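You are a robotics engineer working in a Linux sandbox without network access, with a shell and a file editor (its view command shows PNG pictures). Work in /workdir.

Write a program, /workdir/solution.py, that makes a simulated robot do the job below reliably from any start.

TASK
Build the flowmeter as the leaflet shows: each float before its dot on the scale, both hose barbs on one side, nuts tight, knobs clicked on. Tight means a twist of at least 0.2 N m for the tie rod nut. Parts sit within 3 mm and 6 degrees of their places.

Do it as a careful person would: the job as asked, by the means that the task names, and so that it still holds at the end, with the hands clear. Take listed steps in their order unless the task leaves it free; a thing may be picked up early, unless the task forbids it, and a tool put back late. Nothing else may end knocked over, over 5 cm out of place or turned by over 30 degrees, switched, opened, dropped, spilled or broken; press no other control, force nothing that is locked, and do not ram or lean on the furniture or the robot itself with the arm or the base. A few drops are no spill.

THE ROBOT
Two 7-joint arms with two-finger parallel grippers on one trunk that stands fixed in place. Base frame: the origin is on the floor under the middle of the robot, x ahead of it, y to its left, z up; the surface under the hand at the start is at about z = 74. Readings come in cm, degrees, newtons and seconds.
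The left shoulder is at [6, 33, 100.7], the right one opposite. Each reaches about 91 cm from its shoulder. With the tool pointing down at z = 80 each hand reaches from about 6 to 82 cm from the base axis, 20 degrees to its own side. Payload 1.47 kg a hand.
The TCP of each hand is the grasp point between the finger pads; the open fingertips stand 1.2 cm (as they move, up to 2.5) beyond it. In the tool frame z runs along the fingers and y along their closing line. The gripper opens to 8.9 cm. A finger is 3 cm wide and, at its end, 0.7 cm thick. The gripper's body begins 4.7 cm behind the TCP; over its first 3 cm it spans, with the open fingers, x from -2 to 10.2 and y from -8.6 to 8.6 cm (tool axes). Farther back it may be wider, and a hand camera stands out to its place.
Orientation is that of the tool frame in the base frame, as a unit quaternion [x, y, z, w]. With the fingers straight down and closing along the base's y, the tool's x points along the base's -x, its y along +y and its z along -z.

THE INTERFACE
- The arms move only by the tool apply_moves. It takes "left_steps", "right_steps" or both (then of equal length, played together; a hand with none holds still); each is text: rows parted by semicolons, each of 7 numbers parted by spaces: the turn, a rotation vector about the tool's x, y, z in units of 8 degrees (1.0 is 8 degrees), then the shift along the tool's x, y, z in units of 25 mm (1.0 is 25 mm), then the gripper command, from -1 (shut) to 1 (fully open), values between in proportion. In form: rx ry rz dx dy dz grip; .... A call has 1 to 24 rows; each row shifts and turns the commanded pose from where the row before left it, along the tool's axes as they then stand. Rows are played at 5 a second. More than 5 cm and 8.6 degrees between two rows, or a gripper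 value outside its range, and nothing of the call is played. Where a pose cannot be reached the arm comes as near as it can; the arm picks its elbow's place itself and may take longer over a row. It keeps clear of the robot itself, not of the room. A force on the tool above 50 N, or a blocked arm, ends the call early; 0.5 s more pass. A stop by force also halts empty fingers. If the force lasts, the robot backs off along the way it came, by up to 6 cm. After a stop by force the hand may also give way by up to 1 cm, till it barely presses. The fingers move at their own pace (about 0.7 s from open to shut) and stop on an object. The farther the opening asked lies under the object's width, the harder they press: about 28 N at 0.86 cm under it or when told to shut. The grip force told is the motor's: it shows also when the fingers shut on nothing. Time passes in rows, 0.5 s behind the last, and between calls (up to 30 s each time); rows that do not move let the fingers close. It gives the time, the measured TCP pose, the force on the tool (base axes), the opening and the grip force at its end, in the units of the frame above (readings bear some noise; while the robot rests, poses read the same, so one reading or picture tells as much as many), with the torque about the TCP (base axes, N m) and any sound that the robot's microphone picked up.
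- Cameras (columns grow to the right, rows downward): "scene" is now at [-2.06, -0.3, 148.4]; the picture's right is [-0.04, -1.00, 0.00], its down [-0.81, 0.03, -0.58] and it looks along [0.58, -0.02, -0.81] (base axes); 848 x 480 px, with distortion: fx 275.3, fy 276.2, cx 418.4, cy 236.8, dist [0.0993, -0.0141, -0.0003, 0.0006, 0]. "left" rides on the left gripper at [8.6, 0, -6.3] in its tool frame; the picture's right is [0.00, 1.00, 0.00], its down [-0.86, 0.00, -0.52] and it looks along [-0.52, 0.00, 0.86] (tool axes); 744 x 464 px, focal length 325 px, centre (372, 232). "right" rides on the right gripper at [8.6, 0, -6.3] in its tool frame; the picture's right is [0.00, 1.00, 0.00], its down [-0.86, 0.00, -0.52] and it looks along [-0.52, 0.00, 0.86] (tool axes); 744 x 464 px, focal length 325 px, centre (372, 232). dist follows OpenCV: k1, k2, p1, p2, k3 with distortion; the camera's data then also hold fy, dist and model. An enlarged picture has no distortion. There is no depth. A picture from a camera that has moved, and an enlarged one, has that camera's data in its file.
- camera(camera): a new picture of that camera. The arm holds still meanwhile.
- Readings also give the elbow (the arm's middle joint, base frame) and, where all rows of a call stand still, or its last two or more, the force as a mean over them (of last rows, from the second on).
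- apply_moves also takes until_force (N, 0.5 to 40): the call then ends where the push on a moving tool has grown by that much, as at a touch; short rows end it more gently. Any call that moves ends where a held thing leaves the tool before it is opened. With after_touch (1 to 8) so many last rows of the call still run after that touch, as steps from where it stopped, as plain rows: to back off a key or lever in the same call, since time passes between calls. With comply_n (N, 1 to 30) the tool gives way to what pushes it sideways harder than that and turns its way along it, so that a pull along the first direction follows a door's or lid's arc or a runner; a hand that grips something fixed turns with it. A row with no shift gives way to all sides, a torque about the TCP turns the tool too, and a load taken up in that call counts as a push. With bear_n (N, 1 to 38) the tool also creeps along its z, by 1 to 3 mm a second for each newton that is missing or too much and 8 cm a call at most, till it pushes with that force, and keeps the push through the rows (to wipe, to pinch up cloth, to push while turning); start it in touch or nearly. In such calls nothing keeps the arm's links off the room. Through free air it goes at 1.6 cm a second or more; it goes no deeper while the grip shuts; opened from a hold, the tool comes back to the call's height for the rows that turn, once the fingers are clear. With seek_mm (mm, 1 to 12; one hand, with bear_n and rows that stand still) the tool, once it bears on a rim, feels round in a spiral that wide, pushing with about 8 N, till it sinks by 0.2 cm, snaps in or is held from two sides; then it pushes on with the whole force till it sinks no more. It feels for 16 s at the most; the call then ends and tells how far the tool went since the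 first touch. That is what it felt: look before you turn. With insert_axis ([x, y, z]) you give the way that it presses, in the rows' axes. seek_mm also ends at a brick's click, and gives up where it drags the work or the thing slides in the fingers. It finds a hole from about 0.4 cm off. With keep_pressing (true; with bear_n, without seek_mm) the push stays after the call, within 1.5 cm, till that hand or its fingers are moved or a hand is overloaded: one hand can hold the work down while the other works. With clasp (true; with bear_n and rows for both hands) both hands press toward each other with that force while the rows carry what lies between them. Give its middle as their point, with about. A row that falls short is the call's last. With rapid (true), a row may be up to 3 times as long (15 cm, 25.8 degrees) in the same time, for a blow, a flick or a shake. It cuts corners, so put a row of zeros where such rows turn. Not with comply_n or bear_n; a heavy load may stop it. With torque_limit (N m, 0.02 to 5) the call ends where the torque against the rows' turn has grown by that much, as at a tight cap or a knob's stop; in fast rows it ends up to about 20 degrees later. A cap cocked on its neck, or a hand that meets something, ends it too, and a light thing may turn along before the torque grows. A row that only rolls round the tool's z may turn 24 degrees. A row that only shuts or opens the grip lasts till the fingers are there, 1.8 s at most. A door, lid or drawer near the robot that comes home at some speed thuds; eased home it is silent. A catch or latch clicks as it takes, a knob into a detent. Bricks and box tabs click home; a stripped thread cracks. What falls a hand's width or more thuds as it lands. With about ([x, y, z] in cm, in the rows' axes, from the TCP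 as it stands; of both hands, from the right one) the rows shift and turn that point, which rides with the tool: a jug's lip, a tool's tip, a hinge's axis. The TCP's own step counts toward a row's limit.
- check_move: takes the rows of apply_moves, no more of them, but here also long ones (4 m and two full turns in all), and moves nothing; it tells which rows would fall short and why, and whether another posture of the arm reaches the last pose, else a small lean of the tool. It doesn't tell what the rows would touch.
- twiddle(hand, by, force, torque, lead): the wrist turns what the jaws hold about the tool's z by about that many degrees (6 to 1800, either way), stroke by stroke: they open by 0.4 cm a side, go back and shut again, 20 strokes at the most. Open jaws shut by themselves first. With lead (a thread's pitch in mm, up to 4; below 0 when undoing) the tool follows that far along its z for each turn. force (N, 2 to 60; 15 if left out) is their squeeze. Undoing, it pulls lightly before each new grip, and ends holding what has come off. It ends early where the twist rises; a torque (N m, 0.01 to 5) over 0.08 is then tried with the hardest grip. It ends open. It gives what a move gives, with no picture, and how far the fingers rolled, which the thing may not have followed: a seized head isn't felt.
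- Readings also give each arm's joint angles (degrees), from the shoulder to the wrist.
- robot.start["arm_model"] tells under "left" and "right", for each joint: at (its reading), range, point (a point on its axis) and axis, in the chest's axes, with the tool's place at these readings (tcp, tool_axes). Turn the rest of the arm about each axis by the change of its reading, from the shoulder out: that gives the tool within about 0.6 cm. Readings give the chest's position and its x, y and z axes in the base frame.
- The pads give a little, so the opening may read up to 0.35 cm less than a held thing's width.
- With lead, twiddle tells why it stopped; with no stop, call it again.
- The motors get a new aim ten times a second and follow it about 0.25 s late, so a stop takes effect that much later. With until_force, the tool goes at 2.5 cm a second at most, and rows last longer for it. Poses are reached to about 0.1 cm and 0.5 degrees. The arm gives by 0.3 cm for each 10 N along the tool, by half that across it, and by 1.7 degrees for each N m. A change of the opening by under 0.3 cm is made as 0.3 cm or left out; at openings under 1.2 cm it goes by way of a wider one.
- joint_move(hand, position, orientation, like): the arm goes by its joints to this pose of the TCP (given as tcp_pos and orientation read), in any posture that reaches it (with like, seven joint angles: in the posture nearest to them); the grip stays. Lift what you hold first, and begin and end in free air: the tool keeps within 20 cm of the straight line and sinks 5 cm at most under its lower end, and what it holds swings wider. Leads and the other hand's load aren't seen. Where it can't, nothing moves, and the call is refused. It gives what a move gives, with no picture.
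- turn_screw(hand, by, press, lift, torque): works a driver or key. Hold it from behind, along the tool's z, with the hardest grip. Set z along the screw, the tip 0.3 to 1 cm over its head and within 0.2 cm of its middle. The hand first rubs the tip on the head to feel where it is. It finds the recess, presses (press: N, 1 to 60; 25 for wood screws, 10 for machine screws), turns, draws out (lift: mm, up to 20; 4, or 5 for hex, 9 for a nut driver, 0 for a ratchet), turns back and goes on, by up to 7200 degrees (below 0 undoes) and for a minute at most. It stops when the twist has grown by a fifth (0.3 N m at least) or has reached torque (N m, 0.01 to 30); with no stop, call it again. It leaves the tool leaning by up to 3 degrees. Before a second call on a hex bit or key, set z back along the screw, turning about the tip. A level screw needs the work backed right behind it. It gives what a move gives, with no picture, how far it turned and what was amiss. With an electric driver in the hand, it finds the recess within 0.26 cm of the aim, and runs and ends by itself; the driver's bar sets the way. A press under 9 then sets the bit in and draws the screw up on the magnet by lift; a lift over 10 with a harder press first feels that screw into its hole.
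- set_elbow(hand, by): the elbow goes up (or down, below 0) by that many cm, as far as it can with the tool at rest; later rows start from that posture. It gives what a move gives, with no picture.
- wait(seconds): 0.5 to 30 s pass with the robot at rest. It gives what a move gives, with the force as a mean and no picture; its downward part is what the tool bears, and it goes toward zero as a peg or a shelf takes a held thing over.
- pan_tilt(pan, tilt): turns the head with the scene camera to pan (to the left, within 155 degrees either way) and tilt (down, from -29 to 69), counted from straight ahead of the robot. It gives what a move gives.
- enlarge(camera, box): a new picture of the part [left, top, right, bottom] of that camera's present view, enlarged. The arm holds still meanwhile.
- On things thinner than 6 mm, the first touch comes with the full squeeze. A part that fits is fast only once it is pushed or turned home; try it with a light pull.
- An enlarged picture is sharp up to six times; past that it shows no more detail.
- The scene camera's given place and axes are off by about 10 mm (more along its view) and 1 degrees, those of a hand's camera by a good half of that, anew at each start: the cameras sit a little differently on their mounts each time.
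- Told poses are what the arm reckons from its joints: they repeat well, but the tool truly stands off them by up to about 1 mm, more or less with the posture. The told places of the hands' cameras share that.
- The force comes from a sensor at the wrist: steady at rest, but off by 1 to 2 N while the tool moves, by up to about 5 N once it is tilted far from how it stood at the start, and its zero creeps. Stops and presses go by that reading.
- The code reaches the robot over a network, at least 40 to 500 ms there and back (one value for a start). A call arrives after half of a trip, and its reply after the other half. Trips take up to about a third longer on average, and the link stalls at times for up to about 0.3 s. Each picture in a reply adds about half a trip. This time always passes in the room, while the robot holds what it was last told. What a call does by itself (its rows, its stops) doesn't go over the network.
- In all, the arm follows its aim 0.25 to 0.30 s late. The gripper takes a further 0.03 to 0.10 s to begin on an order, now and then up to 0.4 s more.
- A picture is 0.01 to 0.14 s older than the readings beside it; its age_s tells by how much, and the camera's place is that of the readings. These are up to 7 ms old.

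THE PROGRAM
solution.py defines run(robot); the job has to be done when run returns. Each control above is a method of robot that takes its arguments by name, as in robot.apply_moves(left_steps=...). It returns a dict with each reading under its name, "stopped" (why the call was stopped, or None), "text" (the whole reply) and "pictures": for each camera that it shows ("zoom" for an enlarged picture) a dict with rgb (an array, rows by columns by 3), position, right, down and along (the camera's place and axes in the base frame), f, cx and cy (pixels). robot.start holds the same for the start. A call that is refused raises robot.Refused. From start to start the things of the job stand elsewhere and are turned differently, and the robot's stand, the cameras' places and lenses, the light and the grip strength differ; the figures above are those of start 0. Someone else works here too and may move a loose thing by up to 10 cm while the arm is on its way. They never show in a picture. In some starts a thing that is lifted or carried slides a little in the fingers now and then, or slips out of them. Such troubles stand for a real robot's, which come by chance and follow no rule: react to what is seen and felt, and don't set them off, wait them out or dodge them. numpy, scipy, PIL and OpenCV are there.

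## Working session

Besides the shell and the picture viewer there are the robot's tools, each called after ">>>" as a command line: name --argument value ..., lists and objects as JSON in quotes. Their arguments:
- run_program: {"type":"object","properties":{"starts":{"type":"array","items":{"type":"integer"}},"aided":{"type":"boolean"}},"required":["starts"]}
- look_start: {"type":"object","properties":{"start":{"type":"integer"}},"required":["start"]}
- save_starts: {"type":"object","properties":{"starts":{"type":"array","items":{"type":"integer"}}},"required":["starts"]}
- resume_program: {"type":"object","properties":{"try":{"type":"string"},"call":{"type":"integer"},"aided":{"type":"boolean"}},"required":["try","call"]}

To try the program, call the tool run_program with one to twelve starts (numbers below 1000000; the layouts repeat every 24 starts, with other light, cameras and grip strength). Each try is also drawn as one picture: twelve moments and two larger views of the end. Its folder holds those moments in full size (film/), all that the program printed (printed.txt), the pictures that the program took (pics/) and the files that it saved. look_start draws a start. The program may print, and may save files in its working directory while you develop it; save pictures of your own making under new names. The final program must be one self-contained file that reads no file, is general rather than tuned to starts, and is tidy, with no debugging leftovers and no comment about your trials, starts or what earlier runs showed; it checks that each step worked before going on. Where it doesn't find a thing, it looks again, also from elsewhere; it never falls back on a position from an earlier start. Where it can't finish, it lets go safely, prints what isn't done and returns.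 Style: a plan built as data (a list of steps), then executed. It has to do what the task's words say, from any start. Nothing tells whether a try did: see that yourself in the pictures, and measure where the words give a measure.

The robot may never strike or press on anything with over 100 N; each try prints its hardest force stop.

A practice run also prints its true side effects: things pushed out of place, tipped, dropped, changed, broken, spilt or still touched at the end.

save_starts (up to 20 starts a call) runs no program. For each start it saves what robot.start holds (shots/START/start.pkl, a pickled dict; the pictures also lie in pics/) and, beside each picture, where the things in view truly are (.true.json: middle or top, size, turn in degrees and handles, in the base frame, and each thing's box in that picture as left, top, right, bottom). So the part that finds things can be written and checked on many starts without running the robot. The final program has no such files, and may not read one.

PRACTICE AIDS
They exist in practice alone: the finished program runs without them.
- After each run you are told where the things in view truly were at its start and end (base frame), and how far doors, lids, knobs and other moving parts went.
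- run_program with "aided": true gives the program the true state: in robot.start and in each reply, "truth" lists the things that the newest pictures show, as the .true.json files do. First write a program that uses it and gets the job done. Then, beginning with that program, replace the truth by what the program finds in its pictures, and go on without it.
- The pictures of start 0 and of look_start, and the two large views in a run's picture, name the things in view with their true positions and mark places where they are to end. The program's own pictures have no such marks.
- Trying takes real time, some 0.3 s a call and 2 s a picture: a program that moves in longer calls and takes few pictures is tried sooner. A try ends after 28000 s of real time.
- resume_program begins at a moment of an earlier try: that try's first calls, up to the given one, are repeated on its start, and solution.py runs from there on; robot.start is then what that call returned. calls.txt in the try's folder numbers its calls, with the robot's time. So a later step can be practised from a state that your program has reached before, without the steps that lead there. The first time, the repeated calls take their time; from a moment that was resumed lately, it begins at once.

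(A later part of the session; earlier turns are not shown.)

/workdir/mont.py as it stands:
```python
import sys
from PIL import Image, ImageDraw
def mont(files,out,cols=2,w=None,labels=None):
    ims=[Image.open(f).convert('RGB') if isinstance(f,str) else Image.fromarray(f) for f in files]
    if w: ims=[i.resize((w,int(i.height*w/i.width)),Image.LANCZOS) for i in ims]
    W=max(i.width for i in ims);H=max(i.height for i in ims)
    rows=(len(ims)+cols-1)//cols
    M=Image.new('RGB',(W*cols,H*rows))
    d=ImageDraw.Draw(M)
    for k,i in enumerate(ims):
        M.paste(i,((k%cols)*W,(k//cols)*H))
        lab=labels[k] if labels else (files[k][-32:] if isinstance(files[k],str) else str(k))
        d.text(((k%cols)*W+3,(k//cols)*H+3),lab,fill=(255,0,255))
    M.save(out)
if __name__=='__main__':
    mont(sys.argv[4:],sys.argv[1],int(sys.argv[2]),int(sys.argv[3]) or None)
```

```bash
cd /workdir; cat src/09*
```

```text
# ---------------------------------------------------------------- taking, placing and fastening

SEARCH = ((0, 0), (0.12, 0), (-0.12, 0), (0, 0.12), (0, -0.12), (0.24, 0), (-0.24, 0))
NUT_PITCH_MM, NUT_TORQUE_NM = 1.25, 0.3
PLATE_TILT = 4.5
KNOB_PRESS = 34.0


class Handler(Cell):
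    """Takes things up and puts them down. Whatever goes wrong raises Setback."""

    def fetch(self, things, *planners):
        """Takes one of the things after a close look, by the first planner that finds a transfer. Gives that."""
        def choose(things):
            for planner in planners:
                if transfers := list(filter(None, map(planner, things))):
                    return min(transfers, key=lambda transfer: transfer.cost)
            if things[0].kind.round:
                self.drag_out(things[0])
            raise Setback(f"there is no way to move the {kind.name}")

        kind, shunned = things[0].kind, len(self.planner.shunned)
        transfer = choose(things)
        for _ in range(4):
            arm, self.watch = transfer.arm, transfer.thing.middle
            self.planner.shunned.append(transfer.pick)
            self.travel(arm, shift(z=LOOK_HEIGHT) @ transfer.pick, kind.opening)
            thing = self.inspect(arm, transfer.thing)
            del self.planner.shunned[shunned:]
            if thing.kind is not kind:
                raise Setback(f"what seemed a {kind.name} is a {thing.kind.name}")
            transfer = choose([thing])
            log("plan", transfer)  # DEV
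            distance, angle = apart(arm.aim, shift(z=LOOK_HEIGHT) @ transfer.pick)
            if transfer.arm is arm and distance < 2.5 and angle < 17:
                self.grasp(transfer)
                return transfer
        raise Setback(f"no hold on the {kind.name} is settled on")

    def drag_out(self, thing):
        """Bears on a part that cannot be taken with the shut fingertips, and drags it toward open ground."""
        arm, pose, way = self.planner.dragging(thing)
        log("drag", thing.kind.name, arm.side, pose, way)  # DEV
        self.planner.shunned.append(pose)
        self.travel(arm, shift(z=2.5) @ pose, 0.0)
        self.bench.things.remove(thing)
        self.watch = thing.middle + way
        if arm.feel(shift(z=-0.8) @ pose, 3, 0.2):
            arm.play(arm.rows_along([frame(way) @ arm.aim], 0.3), bear_n=3)
            arm.aim = arm.pose

    def close_on(self, arm, pose, kind):
        """Comes straight down to a pose and shuts the fingers on a thing of that kind."""
        self.planner.shunned.append(pose)
        opening = arm.opening
        arm.follow([shift(z=arm.perch - pose[2, 3] - 1) @ pose], step=1.5)
        if arm.feel(pose, 6, 0.4):
            raise Setback(f"the fingers met something on their way down to the {kind.name}")
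        arm.settle(pose, fingertip(kind.width) * Z)
        arm.grip(0.0)
        log("grip", kind.name, arm.width, arm.read("gripper_force"), arm.read("force"))  # DEV
        if not arm.holds(kind):
            arm.grip(opening)
            raise Setback(f"the fingers did not close on the {kind.name}")

    def grasp(self, transfer):
        arm, kind = transfer.arm, transfer.thing.kind
        if self.planner.space(transfer.thing).at_work(transfer.pick, kind.opening) < 0.4:
            arm.grip(kind.release)
        self.close_on(arm, transfer.pick, kind)
        origin = (inverse(arm.pose) @ transfer.pick @ transfer.hold)[:3, 3] * (1, 0, 1)
        arm.load, arm.tries = Thing(kind, frame(origin, transfer.hold[:3, :3])), 0
        self.bench.things.remove(transfer.thing)
        stopped = arm.feel(shift(z=LOOK_HEIGHT if transfer.thing.on else 2.0) @ arm.aim, 15, 0.5)
        self.check_load(arm)
        if stopped:
            self.let_go(arm).on = transfer.thing.on
            raise Setback(f"the {kind.name} does not come away")

    def check_load(self, arm):
        if not arm.holds(arm.load.kind):
            raise Setback(f"the {arm.load.kind.name} has slipped out of the fingers")

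    def measure_hold(self, arm, views):
        """Finds how the load sits in the fingers, where it may have slid down. A rubber cup is squashed there."""
        kind, rigid = arm.load.kind, arm.pose @ arm.load.pose
        squash = np.diag([1, (arm.width + 0.03) / (2 * CUP.shape.high[1]), 1, 1]) if kind is CUP else np.eye(4)
        views = [view.behind(placed(thing for thing in self.bench.things if thing.kind is BASE or thing.seat))
                 for view in views]
        pivot = frame(carry(arm.pose, (fingertip(kind.width) - 0.7) * Z), rigid[:3, :3])

        def search(sunk, along, up, angle, tries):
            found = fit(views, kind.shape, shift(z=-sunk) @ rigid @ squash, (along, 0, up, 0, angle, 0),
                        (0, 0.05, 0, 0.7, 0, 0.3 * (not kind.round)), pivot, tries)
            log("hold", kind.name, found, inverse(rigid @ squash) @ found.pose)  # DEV
            return found

        best = prefer(search(0, 0.3, 0.3, 4, 3), search(0.5, 0.6, 1.0, 8, 6), 0.03)
        if best.support < 0.65:
            best = prefer(best, search(0, 1.0, 1.2, 20, 6), 0.03)
        if best.support < 0.35:
            raise Setback(f"the {kind.name} does not show in the fingers")
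        arm.load.pose = inverse(arm.pose) @ best.pose @ inverse(squash)

    def find_mouth(self, base, seat, view):
        """Where the mouth of the cup or tube at a seat is."""
        taker = next(thing for thing in self.bench.riders(base)
                     if thing.kind is seat.into and thing.seat and thing.seat.place[0] == seat.place[0])
        found = fit([view.behind(self.neighbours(taker))], taker.kind.shape, taker.pose, (0.3, 0.3, 0, 0, 0, 0))
        log("mouth", taker.kind.name, found, inverse(taker.pose) @ found.pose)  # DEV
        if found.support < 0.35:
            raise Setback(f"the {taker.kind.name} does not show in its place")
        return carry(found.pose, taker.kind.shape.high[2] * Z)

    def take_aim(self, arm, goal, target):
        """Holds the load just above its target and measures both. Gives the target as corrected."""
        kind, across = arm.load.kind, target[:3, 1]
        aside = 4.0 * (kind is BLOCK and goal.seat is not None)
        sideways = aside * across * np.sign(across @ (arm.chain.shoulder - target[:3, 3]))
        self.travel(arm, frame(sideways + goal.hover * Z) @ target @ inverse(arm.load.pose))
        self.check_load(arm)
        near_end = 0 if kind.round else (kind.shape.high[0] - 1) * np.sign(arm.load.pose[0, 0])
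        views = [arm.look(), arm.look(carry(arm.pose @ arm.load.pose, near_end * X) - sideways / 2, 7 + aside)]
        if kind not in PLATES:
            self.measure_hold(arm, views)
        if goal.seat:
            base, views = self.bench.one(BASE), [view.behind(arm.held()) for view in views]
            on_base = inverse(base.pose) @ target
            self.refit(base, views)
            target = base.pose @ on_base
            if goal.seat.into in (CUP, TUBE):
                target[:2, 3] = self.find_mouth(base, goal.seat, views[1])[:2]
        return target

    def square_up(self, arm, ledge):
        """Touches a plate down on a level ledge. That squares it in the fingers and tells how low it hangs."""
        tool = ledge @ inverse(arm.load.pose)
        arm.settle(shift(z=1.5) @ tool, arm.load.pose[:3, 3])
        if not arm.feel(shift(z=-1.0) @ tool, 5, 0.12):
            raise Setback(f"the {arm.load.kind.name} does not touch the base where it should")
        held = arm.pose @ arm.load.pose
        log("  square", held[:3, 3] - ledge[:3, 3], arm.read("force"))  # DEV
        arm.load.pose = inverse(arm.pose) @ shift(z=ledge[2, 3] - held[2, 3]) @ held
        arm.rise(0.6)

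    def lead_in(self, arm, goal, target):
        """Dips a plate's corner into its slot, draws it to the slot's end and levels the plate. Tells if it did."""
        mouth = target @ shift(z=goal.entry)
        self.square_up(arm, mouth @ shift(y=0.55 * np.sign(goal.seat.place[1])))
        end = np.sign(carry(inverse(arm.load.pose), fingertip(0) * Z)[0])
        corner = shift(end * arm.load.kind.shape.high[0])
        from_corner = inverse(arm.load.pose @ corner)

        def tilted(inside, height):
            return mouth @ shift(-end * inside, 0, height) @ corner @ turn(Y, end * PLATE_TILT) @ from_corner

        arm.settle(tilted(0.5, 0.4), inverse(from_corner)[:3, 3])
        if arm.feel(shift(z=-0.9) @ arm.aim, 3, 0.12):
            log("  lead-in stopped", (inverse(mouth @ corner) @ arm.pose @ inverse(from_corner))[:3, 3])  # DEV
            return False
        arm.feel(frame(0.8 * end * mouth[:3, 0]) @ arm.aim, 2, 0.12)
        log("  lead-in", (inverse(mouth @ corner) @ arm.pose @ inverse(from_corner))[:3, 3], end, arm.read("force"), arm.read("moment"))  # DEV
        return not arm.feel(arm.aim @ inverse(from_corner) @ turn(Y, -end * PLATE_TILT) @ from_corner, 4, 0.15)

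    def insert(self, arm, goal, target):
        """Feels the load down to the target, giving way where it wedges. Tells whether it got there."""
        tool = target @ inverse(arm.load.pose)
        if np.linalg.norm((tool - arm.aim)[:2, 3]) > 0.6:
            arm.follow([shift(z=goal.hover) @ tool], step=1.5)
        at_rest = arm.read("force")
        if arm.load.kind not in PLATES or not goal.seat:
            arm.settle(shift(z=goal.entry + 0.45) @ tool, arm.load.pose[:3, 3])
        elif not self.lead_in(arm, goal, target):
            return False
        tip = arm.load.pose[:3, 3]
        height = carry(arm.pose, tip)[2] - target[2, 3]
        for _ in range(4):
            arm.feel(shift(z=-height - 0.3 * goal.firm) @ arm.aim, goal.push, 0.12)
            self.check_load(arm)
            height, push = carry(arm.pose, tip)[2] - target[2, 3], (arm.read("force") - at_rest) * (1, 1, 0)
            log("  felt", carry(arm.pose, tip) - target[:3, 3], arm.read("force") - at_rest)  # DEV
            if height < goal.slack or height > goal.entry - 0.3 or np.linalg.norm(push) < 1:
                break
            arm.play([frame(0.07 * unit(push)) @ arm.aim])
        return height < goal.slack

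    def deliver(self, arm, goal):
        """Lowers the load into its place at a goal, and keeps hold of it. Gives the pose that it was aimed at."""
        place = self.planner.placing(arm, goal)
        if place is None:
            raise Setback(f"there is no way to bring the {arm.load.kind.name} to its place")
        self.planner.shunned.append(place)
        target, self.watch = place @ arm.load.pose, place[:3, 3]
        for along, across in SEARCH:
            target = self.take_aim(arm, goal, target)
            if self.insert(arm, goal, frame(along * np.cross(place[:3, 1], Z) + across * place[:3, 1]) @ target):
                return target
            arm.back_off()
        raise Setback(f"the {arm.load.kind.name} does not go in")

    def let_go(self, arm):
        """Opens the fingers and lifts them clear. Gives the thing as it is thought to stand."""
        thing = Thing(arm.load.kind, arm.pose @ arm.load.pose)
        arm.load = None
        self.bench.things.append(thing)
        arm.grip(thing.kind.release)
        arm.rise(3.0)
        return thing

    def set_down(self, arm, halt):
        self.deliver(arm, halt)
        thing = self.let_go(arm)
        thing.pose = shift(z=TABLE - carry(thing.pose, thing.kind.shape.cloud)[:, 2].min()) @ thing.pose

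    def put_away(self, arm):
        """Sets the load down on a free spot, the way up that it is held."""
        held = Thing(arm.load.kind, arm.pose @ arm.load.pose)
        upright = frame(rotation=arm.load.pose[:3, :3])
        for halt in self.planner.halts(held, stance_of(FINGERS_DOWN @ upright), [arm]):
            if self.planner.placing(arm, halt) is not None:
                return self.set_down(arm, halt)
        raise Setback(f"there is no room to put down the {held.kind.name}")

    def recover(self):
        """Gets the hands clear after a setback, and looks for whatever has gone missing."""
        for arm in self.arms:
            if arm.load and not arm.holds(arm.load.kind):
                arm.load, self.watch = None, arm.pose[:3, 3]
            arm.back_off()
        for kind in STOCK:
            if not self.accounted_for(kind):
                self.search(kind)
        for arm in self.carriers():
            if arm.tries != 1 and arm.load.kind not in PLATES:
                self.put_away(arm)

    def give_up(self):
        """Frees the hands and parks them, as far as that can be done."""
        for arm in self.arms:
            with suppress(Setback):
                arm.back_off()
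                if arm.load and arm.holds(arm.load.kind):
                    self.put_away(arm)
            with suppress(Setback):
                if arm.load:
                    arm.feel(shift(z=TABLE - arm.aim[2, 3]) @ arm.aim, 3, 0.4)
                    self.let_go(arm)
                self.park(arm)


class Builder(Handler):
    """The skills that the plan's steps name. Each one checks its work and raises Setback if it has failed."""

    def look_round(self):
        """Calibrates the hands' cameras and finds the things of the job."""
        views = [arm.calibrate() for arm in self.arms if arm.mount is MOUNT]
        self.survey(lambda _: all(map(self.accounted_for, STOCK)) and self.bench.dots, views=views)
        self.need(BASE)

    def draw_near(self):
        """Draws the base within easy reach by its tie rods, first moving aside whatever is in the way."""
        for _ in range(14):
            base, = self.need(BASE)
            course = self.planner.course(base)
            if course is None:
                break
            if course.in_the_way:
                clearing = partial(self.planner.clearing, toward=base.middle, keep_out=course.ground)
                transfer = self.fetch(course.in_the_way[:1], clearing)
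                self.set_down(transfer.arm, transfer.goal)
            else:
                self.tow(base, course)

    def tow(self, base, course):
        arm, rod, on_base, self.watch = course.arm, course.rod * X, inverse(base.pose) @ course.grip, base.middle
        log("tow", course.rod, course.bearing, course.length, arm.side, lean_of(course.grip))  # DEV
        self.travel(arm, shift(z=ROD_LOOK_HEIGHT) @ course.grip, ROD.opening)
        self.refit(base, [arm.look()])
        self.close_on(arm, base.pose @ on_base, ROD)
        start = arm.pose
        way = carry(base.pose @ tow(course.rod, course.bearing, course.length), rod) - carry(base.pose, rod)
        try:
            stopped = arm.feel(frame(way) @ arm.aim, 25, 0.45)
        finally:
            self.bench.move(base, base.pose @ tow(course.rod, course.bearing, apart(start, arm.pose)[0]))
            arm.grip(ROD.release)
        arm.back_off()
        self.refit(base, [arm.look()], (0.8, 0.8, 0, 0, 0, 20), base.pose @ frame(rod))
        if stopped:
            raise Setback("the base met something on its way")

    def place(self, seat):
        """Puts a part into its seat, fetching it unless a hand still holds it. Gives the arm and the part's aim."""
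        for _ in range(5):
            base, = self.need(BASE)
            goal = seat_goal(seat, base.pose)
            for arm in self.carriers():
                arm.tries += 1
                return arm, self.deliver(arm, goal)
            things = self.need(seat.kind)
            transfer = self.fetch([thing for thing in things if thing.on is base] or things,
                                  partial(self.planner.transfer, goal=goal), partial(self.planner.detour, goal=goal))
            if transfer.goal is not goal:
                self.set_down(transfer.arm, transfer.goal)
        raise Setback(f"the {seat.kind.name} does not come to stand as it should")

    def book(self, thing, seat):
        """Notes a part as built in."""
        base = self.bench.one(BASE)
        spin = heading_of(base.pose[:3, :3].T @ thing.pose[:3, 0]) if thing.kind.round else 0
        thing.pose, thing.on, thing.seat, thing.fallen = base.pose @ flat(*seat.place, spin), base, seat, False

    def sight_part(self, arm, thing):
        """Looks for a part at its seat. Tells whether it is in it, and gives its pose if it shows elsewhere nearby."""
        kind, seated = thing.kind, thing.pose
        middle = carry(seated, (kind.shape.middle if kind in FLOATS else kind.shape.high)[2] * Z)
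        view = arm.look(middle, 7) if kind.round else arm.look()
        if kind in FLOATS:
            share = (view.lookup(view.picture.classify(1.5), carry(seated, kind.shape.cloud)) == kind.colour).mean()
            log("float", share)  # DEV
            return share > 0.2, None
        view, yaw = view.behind(self.neighbours(thing)), 0.5 * (not kind.round)
        best = fit([view], kind.shape, seated, (0.15, 0.15, 0.15, 0, 0, 0), (0, 0, 0, 1.5, 1.5, yaw), seated)
        log("verify", kind.name, best, inverse(seated) @ best.pose)  # DEV
        if best.support < 0.7:
            best = prefer(best, fit([view], kind.shape, seated @ shift(z=0.7), (0.6, 0.6, 0.8, 6, 6, 0),
                                    (0, 0, 0, 0, 0, yaw), seated, 5), 0.15)
            log("wide", kind.name, best, inverse(seated) @ best.pose)  # DEV
        if best.support < 0.55:
            return False, None
        distance, angle = apart(seated, best.pose)
        return distance < 0.35 and angle < 5, best.pose

    def check_seat(self, thing):
        """As sight_part, but from other sides too if need be."""
        (base,), seat, found = self.need(BASE), thing.seat, None
        arm = min(self.arms, key=lambda arm: np.linalg.norm(arm.pose[:3, 3] - thing.middle))
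        top = carry(base.pose, (*seat.place[:2], max(seat.mouth, seat.place[2] + thing.kind.shape.high[2])))
        facing = (lambda ways: np.abs(ways @ base.pose[:3, 1]) > 0.33) if thing.kind in PLATES else None
        for look in range(3):
            if look or facing or np.linalg.norm(arm.pose[:3, 3] - top) > 9:
                self.refit(base, [self.look_at(arm, top, facing)])
            sits, pose = self.sight_part(arm, thing)
            if sits:
                return True, pose
            found = found if pose is None else pose
        return False, found

    def confirm(self, seat):
        """Checks that a part sits in its seat. If not, it counts as loose again."""
        thing = self.bench.occupant(seat)
        sits, pose = self.check_seat(thing)
        if sits:
            return
        if pose is not None:
            thing.pose, thing.seat = pose, None
            raise Setback(f"the {thing.kind.name} does not sit right")
        self.bench.things.remove(thing)
        found = self.search(thing.kind, limit=4)
        if found is None:
            print(f"The {thing.kind.name} was felt to go in, but it does not show clearly.")
            self.bench.things.append(thing)
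        elif np.linalg.norm(found.middle - thing.middle) < 0.35 and angle_between(found.pose[:3, 2], Z) < 5:
            self.book(found, seat)
        else:
            raise Setback(f"the {thing.kind.name} has fallen off")

    def install(self, seat):
        arm, _ = self.place(seat)
        self.book(self.let_go(arm), seat)

    def drop_float(self, seat):
        """Installs the float that has the colour of the scale's dot behind that tube."""
        if not self.survey(lambda _: self.bench.dots, self.need(SCALE)[0].middle):
            raise Setback("the dots on the scale cannot be read")
        seat = replace(seat, kind=self.bench.dots[seat.place[0]])
        if not self.accounted_for(seat.kind):
            fallen_in = Thing(seat.kind, np.eye(4))
            self.book(fallen_in, seat)
            if self.check_seat(fallen_in)[0]:
                self.bench.things.append(fallen_in)
                return
        self.install(seat)

    def screw_on(self, seat):
        """Starts a nut on its rod, centres the hand on the rod, and turns until the twist has risen."""
        arm, target = self.place(seat)
        nut, arm.load, stopped = arm.load, None, None
        log("nut hold", nut.pose)  # DEV
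        for angle in (240, 1440, 1440, 1440, 1440, 1440):
            stopped = self.link.call("twiddle", hand=arm.side, by=angle, force=20, torque=NUT_TORQUE_NM,
                                     lead=NUT_PITCH_MM)["stopped"]
            arm.aim, arm.opening = arm.pose, arm.width
            log("twiddle", extra(self.link.readings), (arm.pose @ nut.pose - target)[:3, 3], arm.pose[:2, 3] - target[:2, 3])  # DEV
            if stopped or (arm.pose @ nut.pose)[2, 3] < target[2, 3] - seat.drop - 0.5:
                break
            arm.follow([flat(*target[:2, 3], arm.aim[2, 3], heading_of(arm.aim[:3, 0])) @ turn(X, 180)])
        arm.load = nut
        thing = self.let_go(arm)
        thing.pose, thing.on = target, self.bench.one(BASE)
        if "twist" not in (stopped or ""):
            raise Setback("the nut has not become tight")
        self.book(thing, seat)

    def click_on(self, seat):
        """Sets a knob on its stem and presses it with the shut fingers until it is heard to snap on."""
        self.link.sounds = ""
        arm, target = self.place(seat)
        thing = self.let_go(arm)
        thing.on = self.bench.one(BASE)
        on_top = frame(carry(target, KNOB.shape.high[2] * Z), arm.aim[:3, :3]) @ shift(z=-fingertip(0))
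        arm.grip(0.0)
        arm.follow([shift(z=0.8) @ on_top], step=1.0)
        at_rest = arm.read("force")
        arm.feel(shift(z=-1.2) @ on_top, 6, 0.12)
        for _ in range(14):
            push = arm.read("force") - at_rest
            log("press", self.link.sounds, arm.pose[:3, 3] - on_top[:3, 3], push)  # DEV
            if self.link.clicked() or push[2] > KNOB_PRESS or arm.play([shift(*0.03 * push[:2], -0.3) @ arm.aim]):
                break
        arm.follow([shift(z=2.0) @ on_top], step=1.0)
        arm.grip(KNOB.release)
        if not self.link.clicked():
            raise Setback("the knob has not clicked on")
        self.book(thing, seat)

    def stand_back(self):
        for arm in self.arms:
            self.park(arm)
```

```bash
cd /workdir; cat src/10*; cat build.py; cat dev/hooks.py dev/drops.py dev/exp1.py dev/exp2.py dev/ed.py dev/fake.py; ls runs
```

```text
# ---------------------------------------------------------------- the plan

@dataclass
class Step:
    name: str
    skill: callable
    seat: Seat = None


ATTEMPTS = 8
PLAN = [
    Step("look round", Builder.look_round),
    Step("base within reach", Builder.draw_near),
    *(Step(f"seal cup {n}", Builder.install, Seat(CUP, (x, 0, FLOOR), DECK, DECK, drop=0.35, firm=False))
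      for n, x in enumerate(COLUMNS, 1)),
    *(Step(f"flow tube {n}", Builder.install, Seat(TUBE, (x, 0, 2.6), 4.5, 4.5, into=CUP, lean=40))
      for n, x in enumerate(COLUMNS, 1)),
    *(Step(f"float {n}", Builder.drop_float, Seat(None, (x, 0, 5.2), 13.1, 13.1, 0.85, TUBE, 7.3, firm=False, push=5))
      for n, x in enumerate(COLUMNS, 1)),
    *(Step(f"float stop {n}", Builder.install, Seat(STOP, (x, 0, 12.4), 13.1, 13.1, 0.45, TUBE))
      for n, x in enumerate(COLUMNS, 1)),
    Step("tube guard", Builder.install, Seat(GUARD, (0, -SLOT, FLOOR), DECK, DECK, lean=50, push=4)),
    Step("scale plate", Builder.install, Seat(SCALE, (0, SLOT, FLOOR), DECK, DECK, lean=50, push=4)),
    Step("valve block", Builder.install, Seat(BLOCK, (0, 0, SHOULDER), ROD_TOP, SHOULDER, lean=40, push=6)),
    *(Step(f"nut {n}", Builder.screw_on, Seat(NUT, (x, 0, 15.7), ROD_TOP, ROD_TOP, drop=0.7, lean=1, push=4))
      for n, x in enumerate(RODS, 1)),
    *(Step(f"knob {n}", Builder.click_on, Seat(KNOB, (x, 0, 16.15), 17.1, 16.5, into=BLOCK, drop=0.35, lean=1))
      for n, x in enumerate(COLUMNS, 1)),
    Step("stand back", Builder.stand_back),
]


def carry_out(builder, step):
    """Does a step, and begins it anew after each setback. Tells whether it is done."""
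    builder.planner.shunned = []
    mark(builder, step)  # DEV
    for attempt in range(ATTEMPTS):
        try:
            if attempt:
                builder.recover()
            if step.seat is None:
                step.skill(builder)
                return True
            if not builder.bench.occupant(step.seat):
                step.skill(builder, step.seat)
            builder.confirm(step.seat)
            return True
        except Setback as setback:
            print(f"{step.name}: {setback}")
    return False


def run(robot):
    builder = Builder(robot)
    steps = begin(builder, PLAN)  # DEV
    for number, step in enumerate(steps):
        if not carry_out(builder, step):
            builder.give_up()
            print("Not done:", ", ".join(step.name for step in PLAN[number:]))
            return
    print("The flowmeter is built.")
"""build.py [final] [first=STEP] [last=STEP] [skip=a,b] [from=RUNDIR]"""
import glob,sys,pickle,base64,zlib,re
o=dict(a.split('=') if '=' in a else (a,1) for a in sys.argv[1:])
s=''.join(open(f).read() for f in sorted(glob.glob('/workdir/src/[0-9]*.py')))
if 'final' in o:
    s=s.replace("    steps = begin(builder, PLAN)  # DEV\n","").replace("for step in steps:","for step in PLAN:").replace("enumerate(steps)","enumerate(PLAN)")
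    s=''.join(l for l in s.splitlines(True) if not l.rstrip().endswith('# DEV'))
else:
    res=None
    if 'from' in o:
        d=pickle.load(open(glob.glob('/workdir/runs/'+o['from']+'*/rec.pkl')[0],'rb'))['states'][o['first']]; res=base64.b64encode(zlib.compress(pickle.dumps(d))).decode(); print('resume at call',d['calls'])
    s+=open('/workdir/dev/hooks.py').read()+'RESUME, FIRST, LAST, SKIP = %r, %r, %r, %r\n'%(res,o.get('first'),o.get('last'),[k for k in o.get('skip','').split(',') if k])
if 'with' in o:
    s+=''.join(open('/workdir/dev/%s.py'%k).read() for k in o['with'].split(','))
open('/workdir/solution.py','w').write(s); compile(s,'s','exec'); print(len(s.splitlines()),'lines')


# DEV hooks
import pickle, base64, zlib, time, builtins, traceback
np.set_printoptions(precision=2, suppress=True, linewidth=200)
_B = [None]; _REC = []; _LOG = []; _LOGGING = [False]
def extra(reply):
    return [l[:120] for l in reply['text'].split('\n') if l and not l.startswith(('left', 'right', 'time_s', 'chest', 'head pan'))]
def _fmt(a):
    if isinstance(a, Fit): return 'sup %.2f/%d' % (a.support, a.tested)
    if isinstance(a, Transfer): return '%s %s cost %.1f lean %.0f/%.0f pick %s hdg %.0f/%.0f hold %s to %s' % (a.arm.side, a.thing.kind.name, a.cost, lean_of(a.pick), lean_of(a.place), a.pick[:3, 3], heading_of(a.pick[:3, 0]), heading_of(a.place[:3, 0]), a.hold[:3, 3], a.place[:3, 3])
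    if isinstance(a, np.ndarray) and a.shape == (4, 4): return '%s rot %s' % (a[:3, 3], rotation_vector(a).round(1))
    return str(a)
def _stamp():
    return '[%d %.0fs]' % (len(_REC), _B[0].link.readings['time_s']) if _B[0] else ''
def log(*a):
    line = ' '.join(['  ', _stamp(), *map(_fmt, a)])
    _LOG.append(line)
    if _LOGGING[0]: builtins.print(line)
def print(*a, **k):
    if _B[0]:
        _LOG.append('!! ' + _stamp() + ' ' + ' '.join(map(str, a))); a = (_stamp(), *a)
    builtins.print(*a, **k)
_KINDS = {k.name: k for k in SMALL + LARGE + [TUBE, SCALE, GUARD]}
def _dump(b, full=True):
    T = b.bench.things; seats = [s.seat for s in PLAN]
    ix = lambda t: next((k for k, o in enumerate(T) if o is t), None)
    return dict(calls=len(_REC), things=[(t.kind.name, t.pose.copy(), ix(t.on), next((k for k, s in enumerate(seats) if s and s.place == t.seat.place), None) if t.seat else None, t.lost, t.fallen) for t in T],
                bare=np.packbits(b.bench.bare) if full else None, rim=b.bench.rim, dots={x: k.name for x, k in b.bench.dots.items()}, ahead=b.ahead,
                loads=[a.load and (a.load.kind.name, a.load.pose.copy()) for a in b.arms],
                arms=[dict(aim=a.aim, opening=a.opening, parked=a.parked, mount=a.mount, table=a.table, lens=a.lens) for a in b.arms])
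def _load(b, d):
    T = [Thing(_KINDS[n], p, None, None if s is None else PLAN[s].seat, *l) for n, p, o, s, *l in d['things']]
    for t, e in zip(T, d['things']): t.on = None if e[2] is None else T[e[2]]
    b.bench.things = T; b.bench.rim = d['rim']; b.bench.dots = {x: _KINDS[n] for x, n in d.get('dots', {}).items()}; b.ahead = d['ahead']; b.watch = None
    if d['bare'] is not None: b.bench.bare = np.unpackbits(d['bare'])[:len(GROUND)] > 0
    for a, e in zip(b.arms, d['arms']): a.__dict__.update(e)
_STATES = {}
def mark(b, step):
    _STATES[step.name] = _dump(b)
    _LOG.append('== %s  call %d  t %.0f cpu %.0f' % (step.name, len(_REC), b.link.readings['time_s'], time.process_time()))
_call = Link.call
def _rec_call(self, control, **kw):
    r = _call(self, control, **kw)
    e = {k: v for k, v in r.items() if k not in ('pictures', 'arm_model')}
    e['pictures'] = {c: {**{k: v for k, v in p.items() if k != 'rgb'}, 'sum': int(np.asarray(p['rgb'], np.int64).sum())} for c, p in r.get('pictures', {}).items()}
    _REC.append(dict(control=control, kw=kw, reply=e, aims=[a.aim for a in _B[0].arms], state=_dump(_B[0], False) if control in ('camera', 'enlarge') else None))
    x = [l for l in extra(r) if control in ('apply_moves', 'set_elbow', 'joint_move') and 'changed by as much' not in l]
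    if x: log('  robot:', x)
    return r
Link.call = _rec_call
def begin(b, plan):
    _B[0] = b
    if RESUME:
        d = pickle.loads(zlib.decompress(base64.b64decode(RESUME))); _load(b, d)
    names = [s.name for s in plan]
    return [s for s in plan[names.index(FIRST) if FIRST else 0:names.index(LAST) + 1 if LAST else None] if not any(s.name.startswith(k) for k in SKIP)]
_run = run
def run(robot):
    t = time.process_time()
    try:
        _run(robot)
    except Exception:
        print(traceback.format_exc()[-900:])
    finally:
        b = _B[0]; _STATES['end'] = _dump(b)
        print('END cpu %.0f' % (time.process_time() - t))
        start = {k: v for k, v in robot.start.items() if k != 'pictures'}
        open('log.txt', 'w').write('\n'.join(_LOG) + '\n')
        pickle.dump(dict(start=start, calls=_REC, states=_STATES, opts=(RESUME, FIRST, LAST, SKIP)), open('rec.pkl', 'wb'))
def told(b, kind):
    T = [t for t in b.link.readings.get('truth', []) if kind.name in t['name']]
    return 'TRUTH %s' % [(t['centre'], t['tilt']) for t in T] if T else ''

# DEV: lets a load go in mid-carry, to try the recovery
import random
_STEP = [None]
_mark = mark
def mark(b, step):
    _STEP[0] = step.name; _mark(b, step)
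_follow = Arm.follow
def _drop_follow(self, *legs, step=4.5):
    share = DROPS.get(_STEP[0])
    if not (self.load and len(legs) == 3 and share is not None):
        return _follow(self, *legs, step=step)
    del DROPS[_STEP[0]]
    start, targets = self.aim, []
    for leg in legs:
        if len(leg) > 1 or max(np.divide(apart(self.aim, leg[0]), (0.05, 0.3))) > 1:
            targets += [self.aim] * bool(targets) + self.rows_along(leg, step); self.aim = targets[-1]
    self.aim = start
    k = int(share * len(targets)); targets = (targets + [targets[-1]] * 4)[:k + 3]
    if len(targets) > 24:
        self.play(targets[:-24]); k -= len(targets) - 24; targets = targets[-24:]
    rows = []
    for n, target in enumerate(targets):
        change, self.aim = inverse(self.aim) @ target, target
        opening = 0.0 if n < k else self.load.kind.release
        rows.append(" ".join(f"{x:.6f}" for x in (*rotation_vector(change) / 8, *change[:3, 3] / 2.5, 2 * opening / FULL_OPENING - 1)))
    at = targets[min(k + 1, len(targets) - 1)] @ self.load.pose
    print('DROP', self.load.kind.name, 'share %.2f' % share, 'at', at[:3, 3] - TABLE * Z, 'in base', carry(inverse(_B[0].bench.one(BASE).pose), at[:3, 3]))
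    self.link.call("apply_moves", **{f"{self.side}_steps": ";".join(rows)})
    self.grip(0.0); self.aim = self.pose; _B[0].dropped = at
    raise Setback("the held thing left the tool")
Arm.follow = _drop_follow
DROPS = {}

def _run(robot):
    b = Builder(robot); _B[0] = b; rnd = random.Random(int(robot.start['left_tcp_pos'][0] * 1000))
    b.look_round(); b.draw_near(); base = b.bench.one(BASE)
    for step in PLAN[2:-1]:
        seat = step.seat if step.seat.kind else replace(step.seat, kind=FLOATS[COLUMNS.index(step.seat.place[0])])
        mark(b, step); DROPS[step.name] = rnd.uniform(0.1, 1.0); b.dropped = None; b.planner.shunned = []
        if not b.bench.loose(seat.kind): continue
        try: b.place(seat)
        except Setback as e: print(step.name, e)
        for arm in b.arms:
            if b.dropped is not None and arm.load:
                arm.load = None
                try:
                    b.link.call('wait', seconds=3)
                    pose = b.planner.lookout(arm, b.dropped[:3, 3] * (1, 1, 0) + (TABLE + 20) * Z); b.travel(arm, pose, 1.5); arm.look()
                    print('SEEN', len(_REC), [(t.get('centre'), t.get('tilt')) for t in b.link.readings.get('truth', []) if seat.kind.name.split()[-1] in t['name']])
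                except Setback as e: print('look', e)
            arm.load = None
            try: arm.back_off()
            except Setback: pass
    b.stand_back()

def _run(robot):
    b = Builder(robot); _B[0] = b; rnd = random.Random(int(robot.start['left_tcp_pos'][0] * 1000) + SEED)
    steps = begin(b, PLAN); failed = []
    for step in steps:
        if step.seat and (step.seat.kind is None or step.seat.kind.round) and rnd.random() < CHANCE:
            DROPS[step.name] = rnd.uniform(0.1, 1.0)
        if step.seat and step.seat.into in (CUP, TUBE) and not any(t.kind is step.seat.into and t.seat and t.seat.place[0] == step.seat.place[0] for t in b.bench.things):
            continue
        if not carry_out(b, step):
            print('FAILED', step.name); failed.append(step.name); b.give_up()
            kind = step.seat and (step.seat.kind or b.bench.dots[step.seat.place[0]])
            if kind: STOCK[kind] -= not b.accounted_for(kind)
    print('failed:', failed)
ATTEMPTS = 5; SEED = 0; CHANCE = 0.7
def sub(f,a,b,n=1):
    f='/workdir/src/'+[x for x in __import__('os').listdir('/workdir/src') if x.startswith(f)][0] if len(f)==2 else f
    s=open(f).read(); assert s.count(a)>=1,(f,a); assert n==0 or s.count(a)==1,('many',f,a); open(f,'w').write(s.replace(a,b))
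exec(open('/workdir/dev/common.py').read())
KINDS={k.name:k for k in SMALL+LARGE}
class FakeArm:
    def __init__(s,S,h):
        s.side=h; s.chain=Chain(S['arm_model'][h],frame(S['chest position'],np.array(S['chest axes']).T)); s.posture=np.array([0,10,0,100,0,80,0.]); s.aim=s.chain.forward(s.posture[None])[0][0]; s.parked=True; s.load=None
def layout(n):
    L,rim=pickle.load(open('/workdir/tmp/benches.pkl','rb'))[n]; B=Bench(); B.rim=rim; B.bare=B.inland(GROUND)>0
    for name,p in L:
        k=KINDS[name]; t=Thing(k,p)
        if k.colour and any(o.kind.colour and np.linalg.norm(o.middle-t.middle)<2 for o in B.things): continue
        B.things+=[t]+[Thing(h,p@q,t) for h,q in k.holds]
    S=shot(n); return B,[FakeArm(S,h) for h in('left','right')]
def plot(B,arms,extra=(),title=''):
    s=4; im=np.full((100*s,150*s,3),255,np.uint8); P=lambda p:np.round(np.stack([(75-p[...,1])*s,(90-p[...,0])*s],-1)).astype(np.int32)
    for u in P(GROUND[B.inland(GROUND)>0]): cv2.circle(im,tuple(map(int,u)),2,(235,225,200),-1)
    for a in arms:
        for r in(62,66): cv2.circle(im,tuple(map(int,P(a.chain.shoulder))),r*s,(200,200,255),1)
        cv2.circle(im,tuple(map(int,P(a.chain.shoulder))),10*s,(100,100,100),1)
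    for t in B.things:
        col=tuple(map(int,PAL[t.kind.colour])) if t.kind.colour not in(0,WHITE) else (120,120,120)
        for h in t.kind.shape.hulls: cv2.polylines(im,[cv2.convexHull(P(carry(t.pose,h)))],True,col,1,cv2.LINE_AA)
    for sh,p,col in extra:
        for h in sh.hulls: cv2.polylines(im,[cv2.convexHull(P(carry(p,h)))],True,col,1,cv2.LINE_AA)
    cv2.putText(im,title,(5,40),0,.7,(0,0,0),1); return im
class FakeRobot:
    class Refused(Exception): pass
    def __init__(s,start): s.start=start
def cell_at(R,call,st='end'):
    """a Builder with the readings after that call and the state named (or that of a picture call)"""
    S=dict(R.r['start']); b=Builder(FakeRobot(S))
    for c in R.calls[:call]: b.link.readings.update(c['reply'])
    full=R.states['end']; _load(b,full)
    if st!='end':
        d=R.states[st] if isinstance(st,str) else R.calls[st-1]['state']; bare=b.bench.bare; _load(b,d); b.bench.bare=bare
        for a,l in zip(b.arms,d['loads']): a.load=l and Thing(_KINDS[l[0]],l[1])
    for a in b.arms: a.aim=a.pose
    return b
003_start0
004_start1
004_start10
004_start15
004_start16
004_start17
004_start18
004_start2
004_start21
004_start23
004_start3
004_start4
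004_start7
005_start0
006_start0
007_start3
008_start3
009_start3
010_start3
011_start3
012_start3
013_start1
013_start3
013_start5
013_start6
014_start0
014_start12
014_start17
014_start21
014_start8
014_start9
015_start24
015_start26
015_start28
015_start31
015_start32
015_start33
015_start36
015_start38
015_start40
015_start41
015_start45
015_start46
016_start1
016_start3
016_start5
016_start6
017_start11
017_start13
017_start19
017_start20
```

```bash
cd /workdir; cat dev/common.py; grep -h "inspect" runs/015_*/log.txt | awk '{print $3,$4,$5,$6,$7}' | sed 's/\/.*//' | sort | uniq -c | head -40; echo; grep -H "inspect" runs/017_*/log.txt | grep -v "flow tube" | cut -c1-150; grep -H "study" runs/016_*/log.txt runs/017_*/log.txt | cut -c1-220
```

```text
import sys,pickle,glob,json,time,os
sys.path.insert(0,'/workdir')
from mont import mont
for f in sorted(glob.glob('/workdir/src/[0-9]*.py')):
    exec(compile(open(f).read(),f,'exec'))
exec(compile(open('/workdir/dev/hooks.py').read(),'/workdir/dev/hooks.py','exec')); RESUME=FIRST=LAST=None; SKIP=[]
np.set_printoptions(precision=3,suppress=True,linewidth=160)
def draw(view,items,col=(255,0,255),im=None):
    im=view.picture.rgb.copy() if im is None else im
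    for shape,pose in items:
        _,px,n=view.outline(shape,pose,spacing=4)
        for u in px: cv2.circle(im,(int(round(u[0]*16)),int(round(u[1]*16))),10,col,-1,cv2.LINE_AA,4)
    return im
PAL=np.zeros((256,3),np.uint8)
for c,v in ((TAN,(190,160,120)),(GREY,(120,120,130)),(DARK,(30,30,30)),(WHITE,(255,255,255)),(GREEN,(0,200,0)),(BLUE,(0,60,255)),(RED,(255,0,0)),(GOLD,(255,220,0))): PAL[c]=v
PAL[0]=(120,0,120)
def toolpose(st,h): return frame(st[h+'_tcp_pos'],Rotation.from_quat(st[h+'_orientation']).as_matrix())
def shot(n): return pickle.load(open(f'/workdir/shots/{n}/start.pkl','rb'))
def truth(n):
    t=json.load(open(f'/workdir/shots/{n}/pics/000_scene.true.json')); return t['things'] if isinstance(t,dict) else t
def geofit(items,G,x,sp,fixed=(),reaches=(8,6,4,3,3,2.5,2,2),gs=.15):
    """items(x) -> [(view, shapefn, pose)]"""
    keys=[k for k in G if k not in fixed]; nx=len(x); x=np.array(x,float)
    from scipy.spatial import cKDTree
    for reach in reaches:
        M=[]
        for v,sf,p in items(x):
            s=sf(G);eye=carry(inverse(p),v.eye); step=max(5/v.scale(carry(p,s.middle)),s.radius/100)
            pts,px,n=v.outline(s,p); off,cl=v.nearest_edges(px,n,reach)
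            idx=cKDTree(s.edges(eye,step)[0]).query(pts)[1]
            M.append((eye,step,idx,n,(px*n).sum(1)+off,cl,pts))
        def res(x,g=None):
            return np.concatenate([(v.project(carry(p,pts if g is None else sf(g).edges(e,st)[0][idx]))*n).sum(1)-fo for (v,sf,p),(e,st,idx,n,fo,cl,pts) in zip(items(x),M)])
        r=res(x); J=np.column_stack([(res(x+1e-4*e)-r)/1e-4 for e in np.eye(nx)]+[(res(x,{**G,k:G[k]+1e-7})-r)/1e-7 for k in keys]); cl=np.concatenate([m[5] for m in M]); d=np.zeros(J.shape[1])
        P=np.r_[np.array(sp,float)**-2,np.ones(len(keys))/gs**2]
        for _ in range(8):
            W=J.T*cl/(1+((r+J@d)/(.3*reach))**2)**2/4; d=-np.linalg.solve(W@J+np.diag(P),W@r+P*np.r_[x,np.zeros(len(keys))])
        x=x+d[:nx]; G={**G,**{k:G[k]+e for k,e in zip(keys,d[nx:])}}
    print({k:round(float(v),3) for k,v in G.items()},'med',np.median(abs(r)))
    return G,x
class Run:
    def __init__(s,pre):
        s.dir=sorted(glob.glob('/workdir/runs/'+pre+'*/rec.pkl'))[0][:-8]; s.r=pickle.load(open(s.dir+'/rec.pkl','rb')); s.calls=s.r['calls']; s.states=s.r['states']
        files=[f for f in sorted(glob.glob(s.dir+'/pics/*.png'),key=lambda f:int(os.path.basename(f).split('_')[0])) if not os.path.basename(f).startswith('000_')]
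        s.files={}; k=0
        for i,c in enumerate(s.calls,1):
            if c['control'] in('camera','enlarge'): s.files[i]=files[k] if k<len(files) else None; k+=1
    def last(s,i,key):
        for c in s.calls[:i][::-1]:
            if key in c['reply']: return c['reply'][key]
        return s.r['start'][key]
    def data(s,i):
        c=s.calls[i-1]; p=dict(list(c['reply']['pictures'].values())[0]); p['rgb']=cv2.imread(s.files[i])[...,::-1]
        if int(p['rgb'].astype(np.int64).sum())!=p['sum']: print('picture differs',i,s.files[i])
        return p
    def tool(s,i,side): return frame(s.last(i,side+'_tcp_pos'),Rotation.from_quat(s.last(i,side+'_orientation')).as_matrix())
    def view(s,i):
        side=s.calls[i-1]['kw']['camera']; a=s.states['end']['arms'][side=='right']; tool=s.tool(i,side)
        v=View(Picture(s.data(i),a['table']),tool@a['mount'],[(fingers(round(s.last(i,side+'_width'),2)),tool)]); v.tool=tool; return v
    def bench(s,name='end'):
        class B: pass
        b=B(); b.bench=Bench(); b.arms=[]; _load(b,s.states[name]); return b.bench
def save(name,ims,cols=2,w=744): mont([np.ascontiguousarray(i) for i in ims],f'/workdir/tmp/{name}.png',cols,w)
def state(R,i):
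    class B: pass
    b=B(); b.bench=Bench(); b.arms=[]; s=R.calls[i-1]['state']; _load(b,s); b.loads=[l and Thing(_KINDS[l[0]],l[1]) for l in s['loads']]; return b
def over(R,i,j=None,crop=None):
    """picture of call i with the state known at picture call j"""
    v=R.view(i); b=state(R,j or i); side=R.calls[i-1]['kw']['camera']; im=draw(v,placed(b.bench.things),(0,255,255)); l=b.loads[side=='right']
    if l: im=draw(v,[(l.kind.shape,v.tool@l.pose)],(255,0,255),im)
    return im
import re
class Still:
    def __init__(s,R,c,b):
        s.side=R.calls[c-1]['kw']['camera']; s.pose=R.tool(c,s.side); s.width=R.last(c,s.side+'_width'); s.load=b.loads[s.side=='right']
def holds(pre,kind=''):
    for d in sorted(glob.glob('/workdir/runs/'+pre+'*')):
        R=Run(os.path.basename(d)); seen=set()
        for m in re.finditer(r'\[(\d+) \d+s\] hold (.*?) sup',open(d+'/log.txt').read()):
            c=int(m[1])
            if c not in seen and re.search(kind,m[2]): seen.add(c); yield R,c
      1 inspect flow tube sup 0.80
      1 inspect flow tube sup 0.82
      1 inspect flow tube sup 0.84
      6 inspect flow tube sup 0.86
      8 inspect flow tube sup 0.87
      8 inspect flow tube sup 0.88
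      3 inspect flow tube sup 0.89
      2 inspect flow tube sup 0.91

runs/017_start13/log.txt:   [553 1317s] inspect blue float sup 0.63/197 [ 0.15 -0.07 -0.38] rot [ 0.1 -0.2  0. ]
runs/017_start13/log.txt:   [1340 2648s] inspect nut sup 0.89/325 [-0.02 -0.06 -0.05] rot [0.4 0.3 0. ]
runs/017_start13/log.txt:   [1358 2693s] inspect nut sup 0.57/323 [-0.21 -0.36 -0.01] rot [ 0.9  0.4 -0. ]
runs/017_start13/log.txt:   [1366 2706s] inspect nut sup 0.60/330 [ 0.29  0.36 -0.  ] rot [ 0.5 -0.1  0. ]
runs/017_start13/log.txt:   [1376 2720s] inspect nut sup 0.52/320 [ 0.31  0.39 -0.01] rot [-0.5  0.2 -0. ]
runs/017_start13/log.txt:   [1388 2745s] inspect nut sup 0.50/333 [-0.42 -0.36 -0.  ] rot [ 0.6 -0.3  0. ]
runs/017_start13/log.txt:   [1396 2756s] inspect nut sup 0.57/321 [-0.26 -0.43  0.01] rot [-0.1  0.1 -0. ]
runs/017_start13/log.txt:   [1404 2769s] inspect nut sup 0.58/319 [-0.07  0.56 -0.02] rot [-0.9 -0.1 -0. ]
runs/017_start13/log.txt:   [1412 2780s] inspect nut sup 0.57/319 [-0.08 -0.36 -0.01] rot [-0.6 -1.2  0. ]
runs/017_start13/log.txt:   [1420 2795s] inspect nut sup 0.58/332 [ 0.42  0.26 -0.02] rot [-0.1  0.6  0. ]
runs/017_start11/log.txt:   [155 377s] study flow tube sup 0.23/258 [41.19 17.59 73.71] 76 TRUTH [([54.1, 19.6, 79.3], 0), ([63.1, 37.1, 80.7], 0), ([63.0, 30.6, 80.7], 0)]
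runs/017_start11/log.txt:   [218 529s] study flow tube sup 0.78/367 [49.46  9.63 75.05] 89 TRUTH [([49.4, 9.7, 75.0], 90), ([53.6, 3.6, 81.9], 0), ([54.1, 12.2, 80.5], 0)]
runs/017_start11/log.txt:   [237 600s] study flow tube sup 0.57/302 [45.94  8.4  80.7 ] 160 TRUTH [([49.7, 11.1, 75.0], 90), ([53.6, 3.6, 81.9], 0), ([55.7, 17.4, 75.6], 96)]
runs/017_start13/log.txt:   [103 226s] study seal cup sup 0.53/369 [ 66.37 -27.51  83.31] 105 TRUTH [([56.5, -4.8, 77.3], 0), ([66.8, -24.7, 76.7], 41), ([34.8, -31.0, 75.1], 0)]
runs/017_start13/log.txt:   [160 373s] study nut sup 0.97/429 [ 54.28 -35.25  74.75] 0 
runs/017_start13/log.txt:   [226 536s] study nut sup 0.97/366 [ 54.3  -35.28  74.67] 0 
runs/017_start13/log.txt:   [372 903s] study flow tube sup 0.39/428 [67.84  8.73 79.89] 171 TRUTH [([55.2, 29.7, 80.7], 0), ([63.7, 7.2, 75.0], 90), ([54.1, 16.7, 80.7], 0)]
runs/017_start13/log.txt:   [380 922s] study flow tube sup 0.90/413 [63.56  7.12 74.99] 90 TRUTH [([55.2, 29.7, 80.7], 0), ([63.7, 7.2, 75.0], 90), ([54.1, 16.7, 80.7], 0)]
runs/017_start13/log.txt:   [390 943s] study nut sup 0.30/577 [69.   22.68 74.81] 131 
runs/017_start13/log.txt:   [435 1036s] study flow tube sup 0.27/288 [70.47  6.   74.79] 85 TRUTH [([61.9, 16.2, 75.0], 90), ([63.7, 7.2, 75.0], 90), ([56.6, -4.7, 81.8], 0)]
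runs/017_start13/log.txt:   [441 1047s] study flow tube sup 0.39/375 [71.05  9.17 77.97] 124 TRUTH [([61.9, 16.2, 75.0], 90), ([63.7, 7.2, 75.0], 90), ([56.6, -4.7, 81.8], 0)]
runs/017_start13/log.txt:   [468 1115s] study nut sup 0.30/567 [69.22 22.4  75.07] 126 
runs/017_start13/log.txt:   [476 1135s] study nut sup 0.95/431 [ 34.84 -20.48  74.8 ] 0 
runs/017_start13/log.txt:   [491 1193s] study flow tube sup 0.34/272 [69.71  8.13 80.13] 145 TRUTH [([61.9, 16.2, 75.0], 90), ([64.2, 6.0, 75.0], 90), ([56.6, -4.7, 81.8], 0)]
runs/017_start13/log.txt:   [499 1211s] study flow tube sup 0.88/350 [64.09  5.88 74.99] 90 TRUTH [([61.9, 16.2, 75.0], 90), ([64.2, 6.0, 75.0], 90), ([56.6, -4.7, 81.8], 0)]
runs/017_start13/log.txt:   [550 1305s] study blue float sup 0.70/318 [62.22 11.96 75.26] 110 TRUTH [([67.0, 8.6, 75.1], 0)]
runs/017_start13/log.txt:   [565 1341s] study flow tube sup 0.66/304 [61.46 16.03 74.03] 110 TRUTH [([61.9, 16.3, 75.0], 90), ([52.7, -5.1, 81.8], 0), ([56.6, -4.7, 81.9], 0)]
runs/017_start13/log.txt:   [681 1568s] study float stop sup 0.07/427 [ 59.79 -65.8   71.64] 95 TRUTH [([40.1, 37.2, 74.9], 0), ([72.4, 7.8, 74.9], 0), ([68.7, 32.6, 74.9], 0)]
runs/017_start13/log.txt:   [1337 2640s] study nut sup 0.90/423 [ 48.56 -28.14  74.38] 0 
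runs/017_start19/log.txt:   [30 62s] study seal cup sup 0.85/585 [41.68 -3.34 75.25] 180 TRUTH [([58.8, -6.9, 75.1], 0), ([29.3, -21.8, 75.1], 0), ([41.7, -3.4, 75.1], 180)]
runs/017_start19/log.txt:   [50 140s] study seal cup sup 0.92/549 [41.78 -3.24 75.26] 180 TRUTH [([58.8, -6.9, 75.1], 0), ([29.3, -21.8, 75.1], 0), ([41.7, -3.3, 75.1], 180)]
runs/017_start19/log.txt:   [70 218s] study seal cup sup 0.98/495 [41.75 -3.11 75.19] 180 
runs/017_start19/log.txt:   [84 281s] study seal cup sup 0.85/499 [41.71 -3.11 75.25] 180 
runs/017_start19/log.txt:   [204 562s] study flow tube sup 0.22/268 [38.76 34.01 74.32] 76 TRUTH [([50.0, 29.0, 80.7], 0), ([48.4, -4.0, 81.9], 0), ([51.1, 0.4, 82.9], 0)]
runs/017_start19/log.txt:   [313 798s] study flow tube sup 0.24/282 [38.49 34.15 74.23] 81 TRUTH [([48.6, -7.8, 81.8], 0), ([48.4, -4.0, 81.9], 0), ([43.8, -0.9, 78.4], 97)]
runs/017_start19/log.txt:   [352 910s] study flow tube sup 0.18/305 [38.34 34.15 74.96] 75 TRUTH [([48.6, -7.8, 81.8], 0), ([48.4, -4.0, 81.9], 0), ([43.8, -0.9, 78.4], 97)]
runs/017_start19/log.txt:   [383 989s] study float stop sup 0.15/490 [ 61.06 -69.42  77.85] 81 TRUTH [([44.7, 11.4, 74.9], 180), ([63.4, 1.4, 74.9], 0), ([64.9, 16.7, 74.9], 0)]
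runs/017_start19/log.txt:   [399 1028s] study flow tube sup 0.68/227 [43.71 -0.68 78.76] 82 TRUTH [([48.6, -7.8, 81.8], 0), ([48.4, -4.0, 81.9], 0), ([43.8, -0.9, 78.4], 97)]
runs/017_start19/log.txt:   [729 2034s] study nut sup 0.56/489 [ 73.9  -18.34  78.2 ] 104 
runs/017_start19/log.txt:   [762 2137s] study nut sup 0.65/230 [41.17 -1.   75.56] 87 
```

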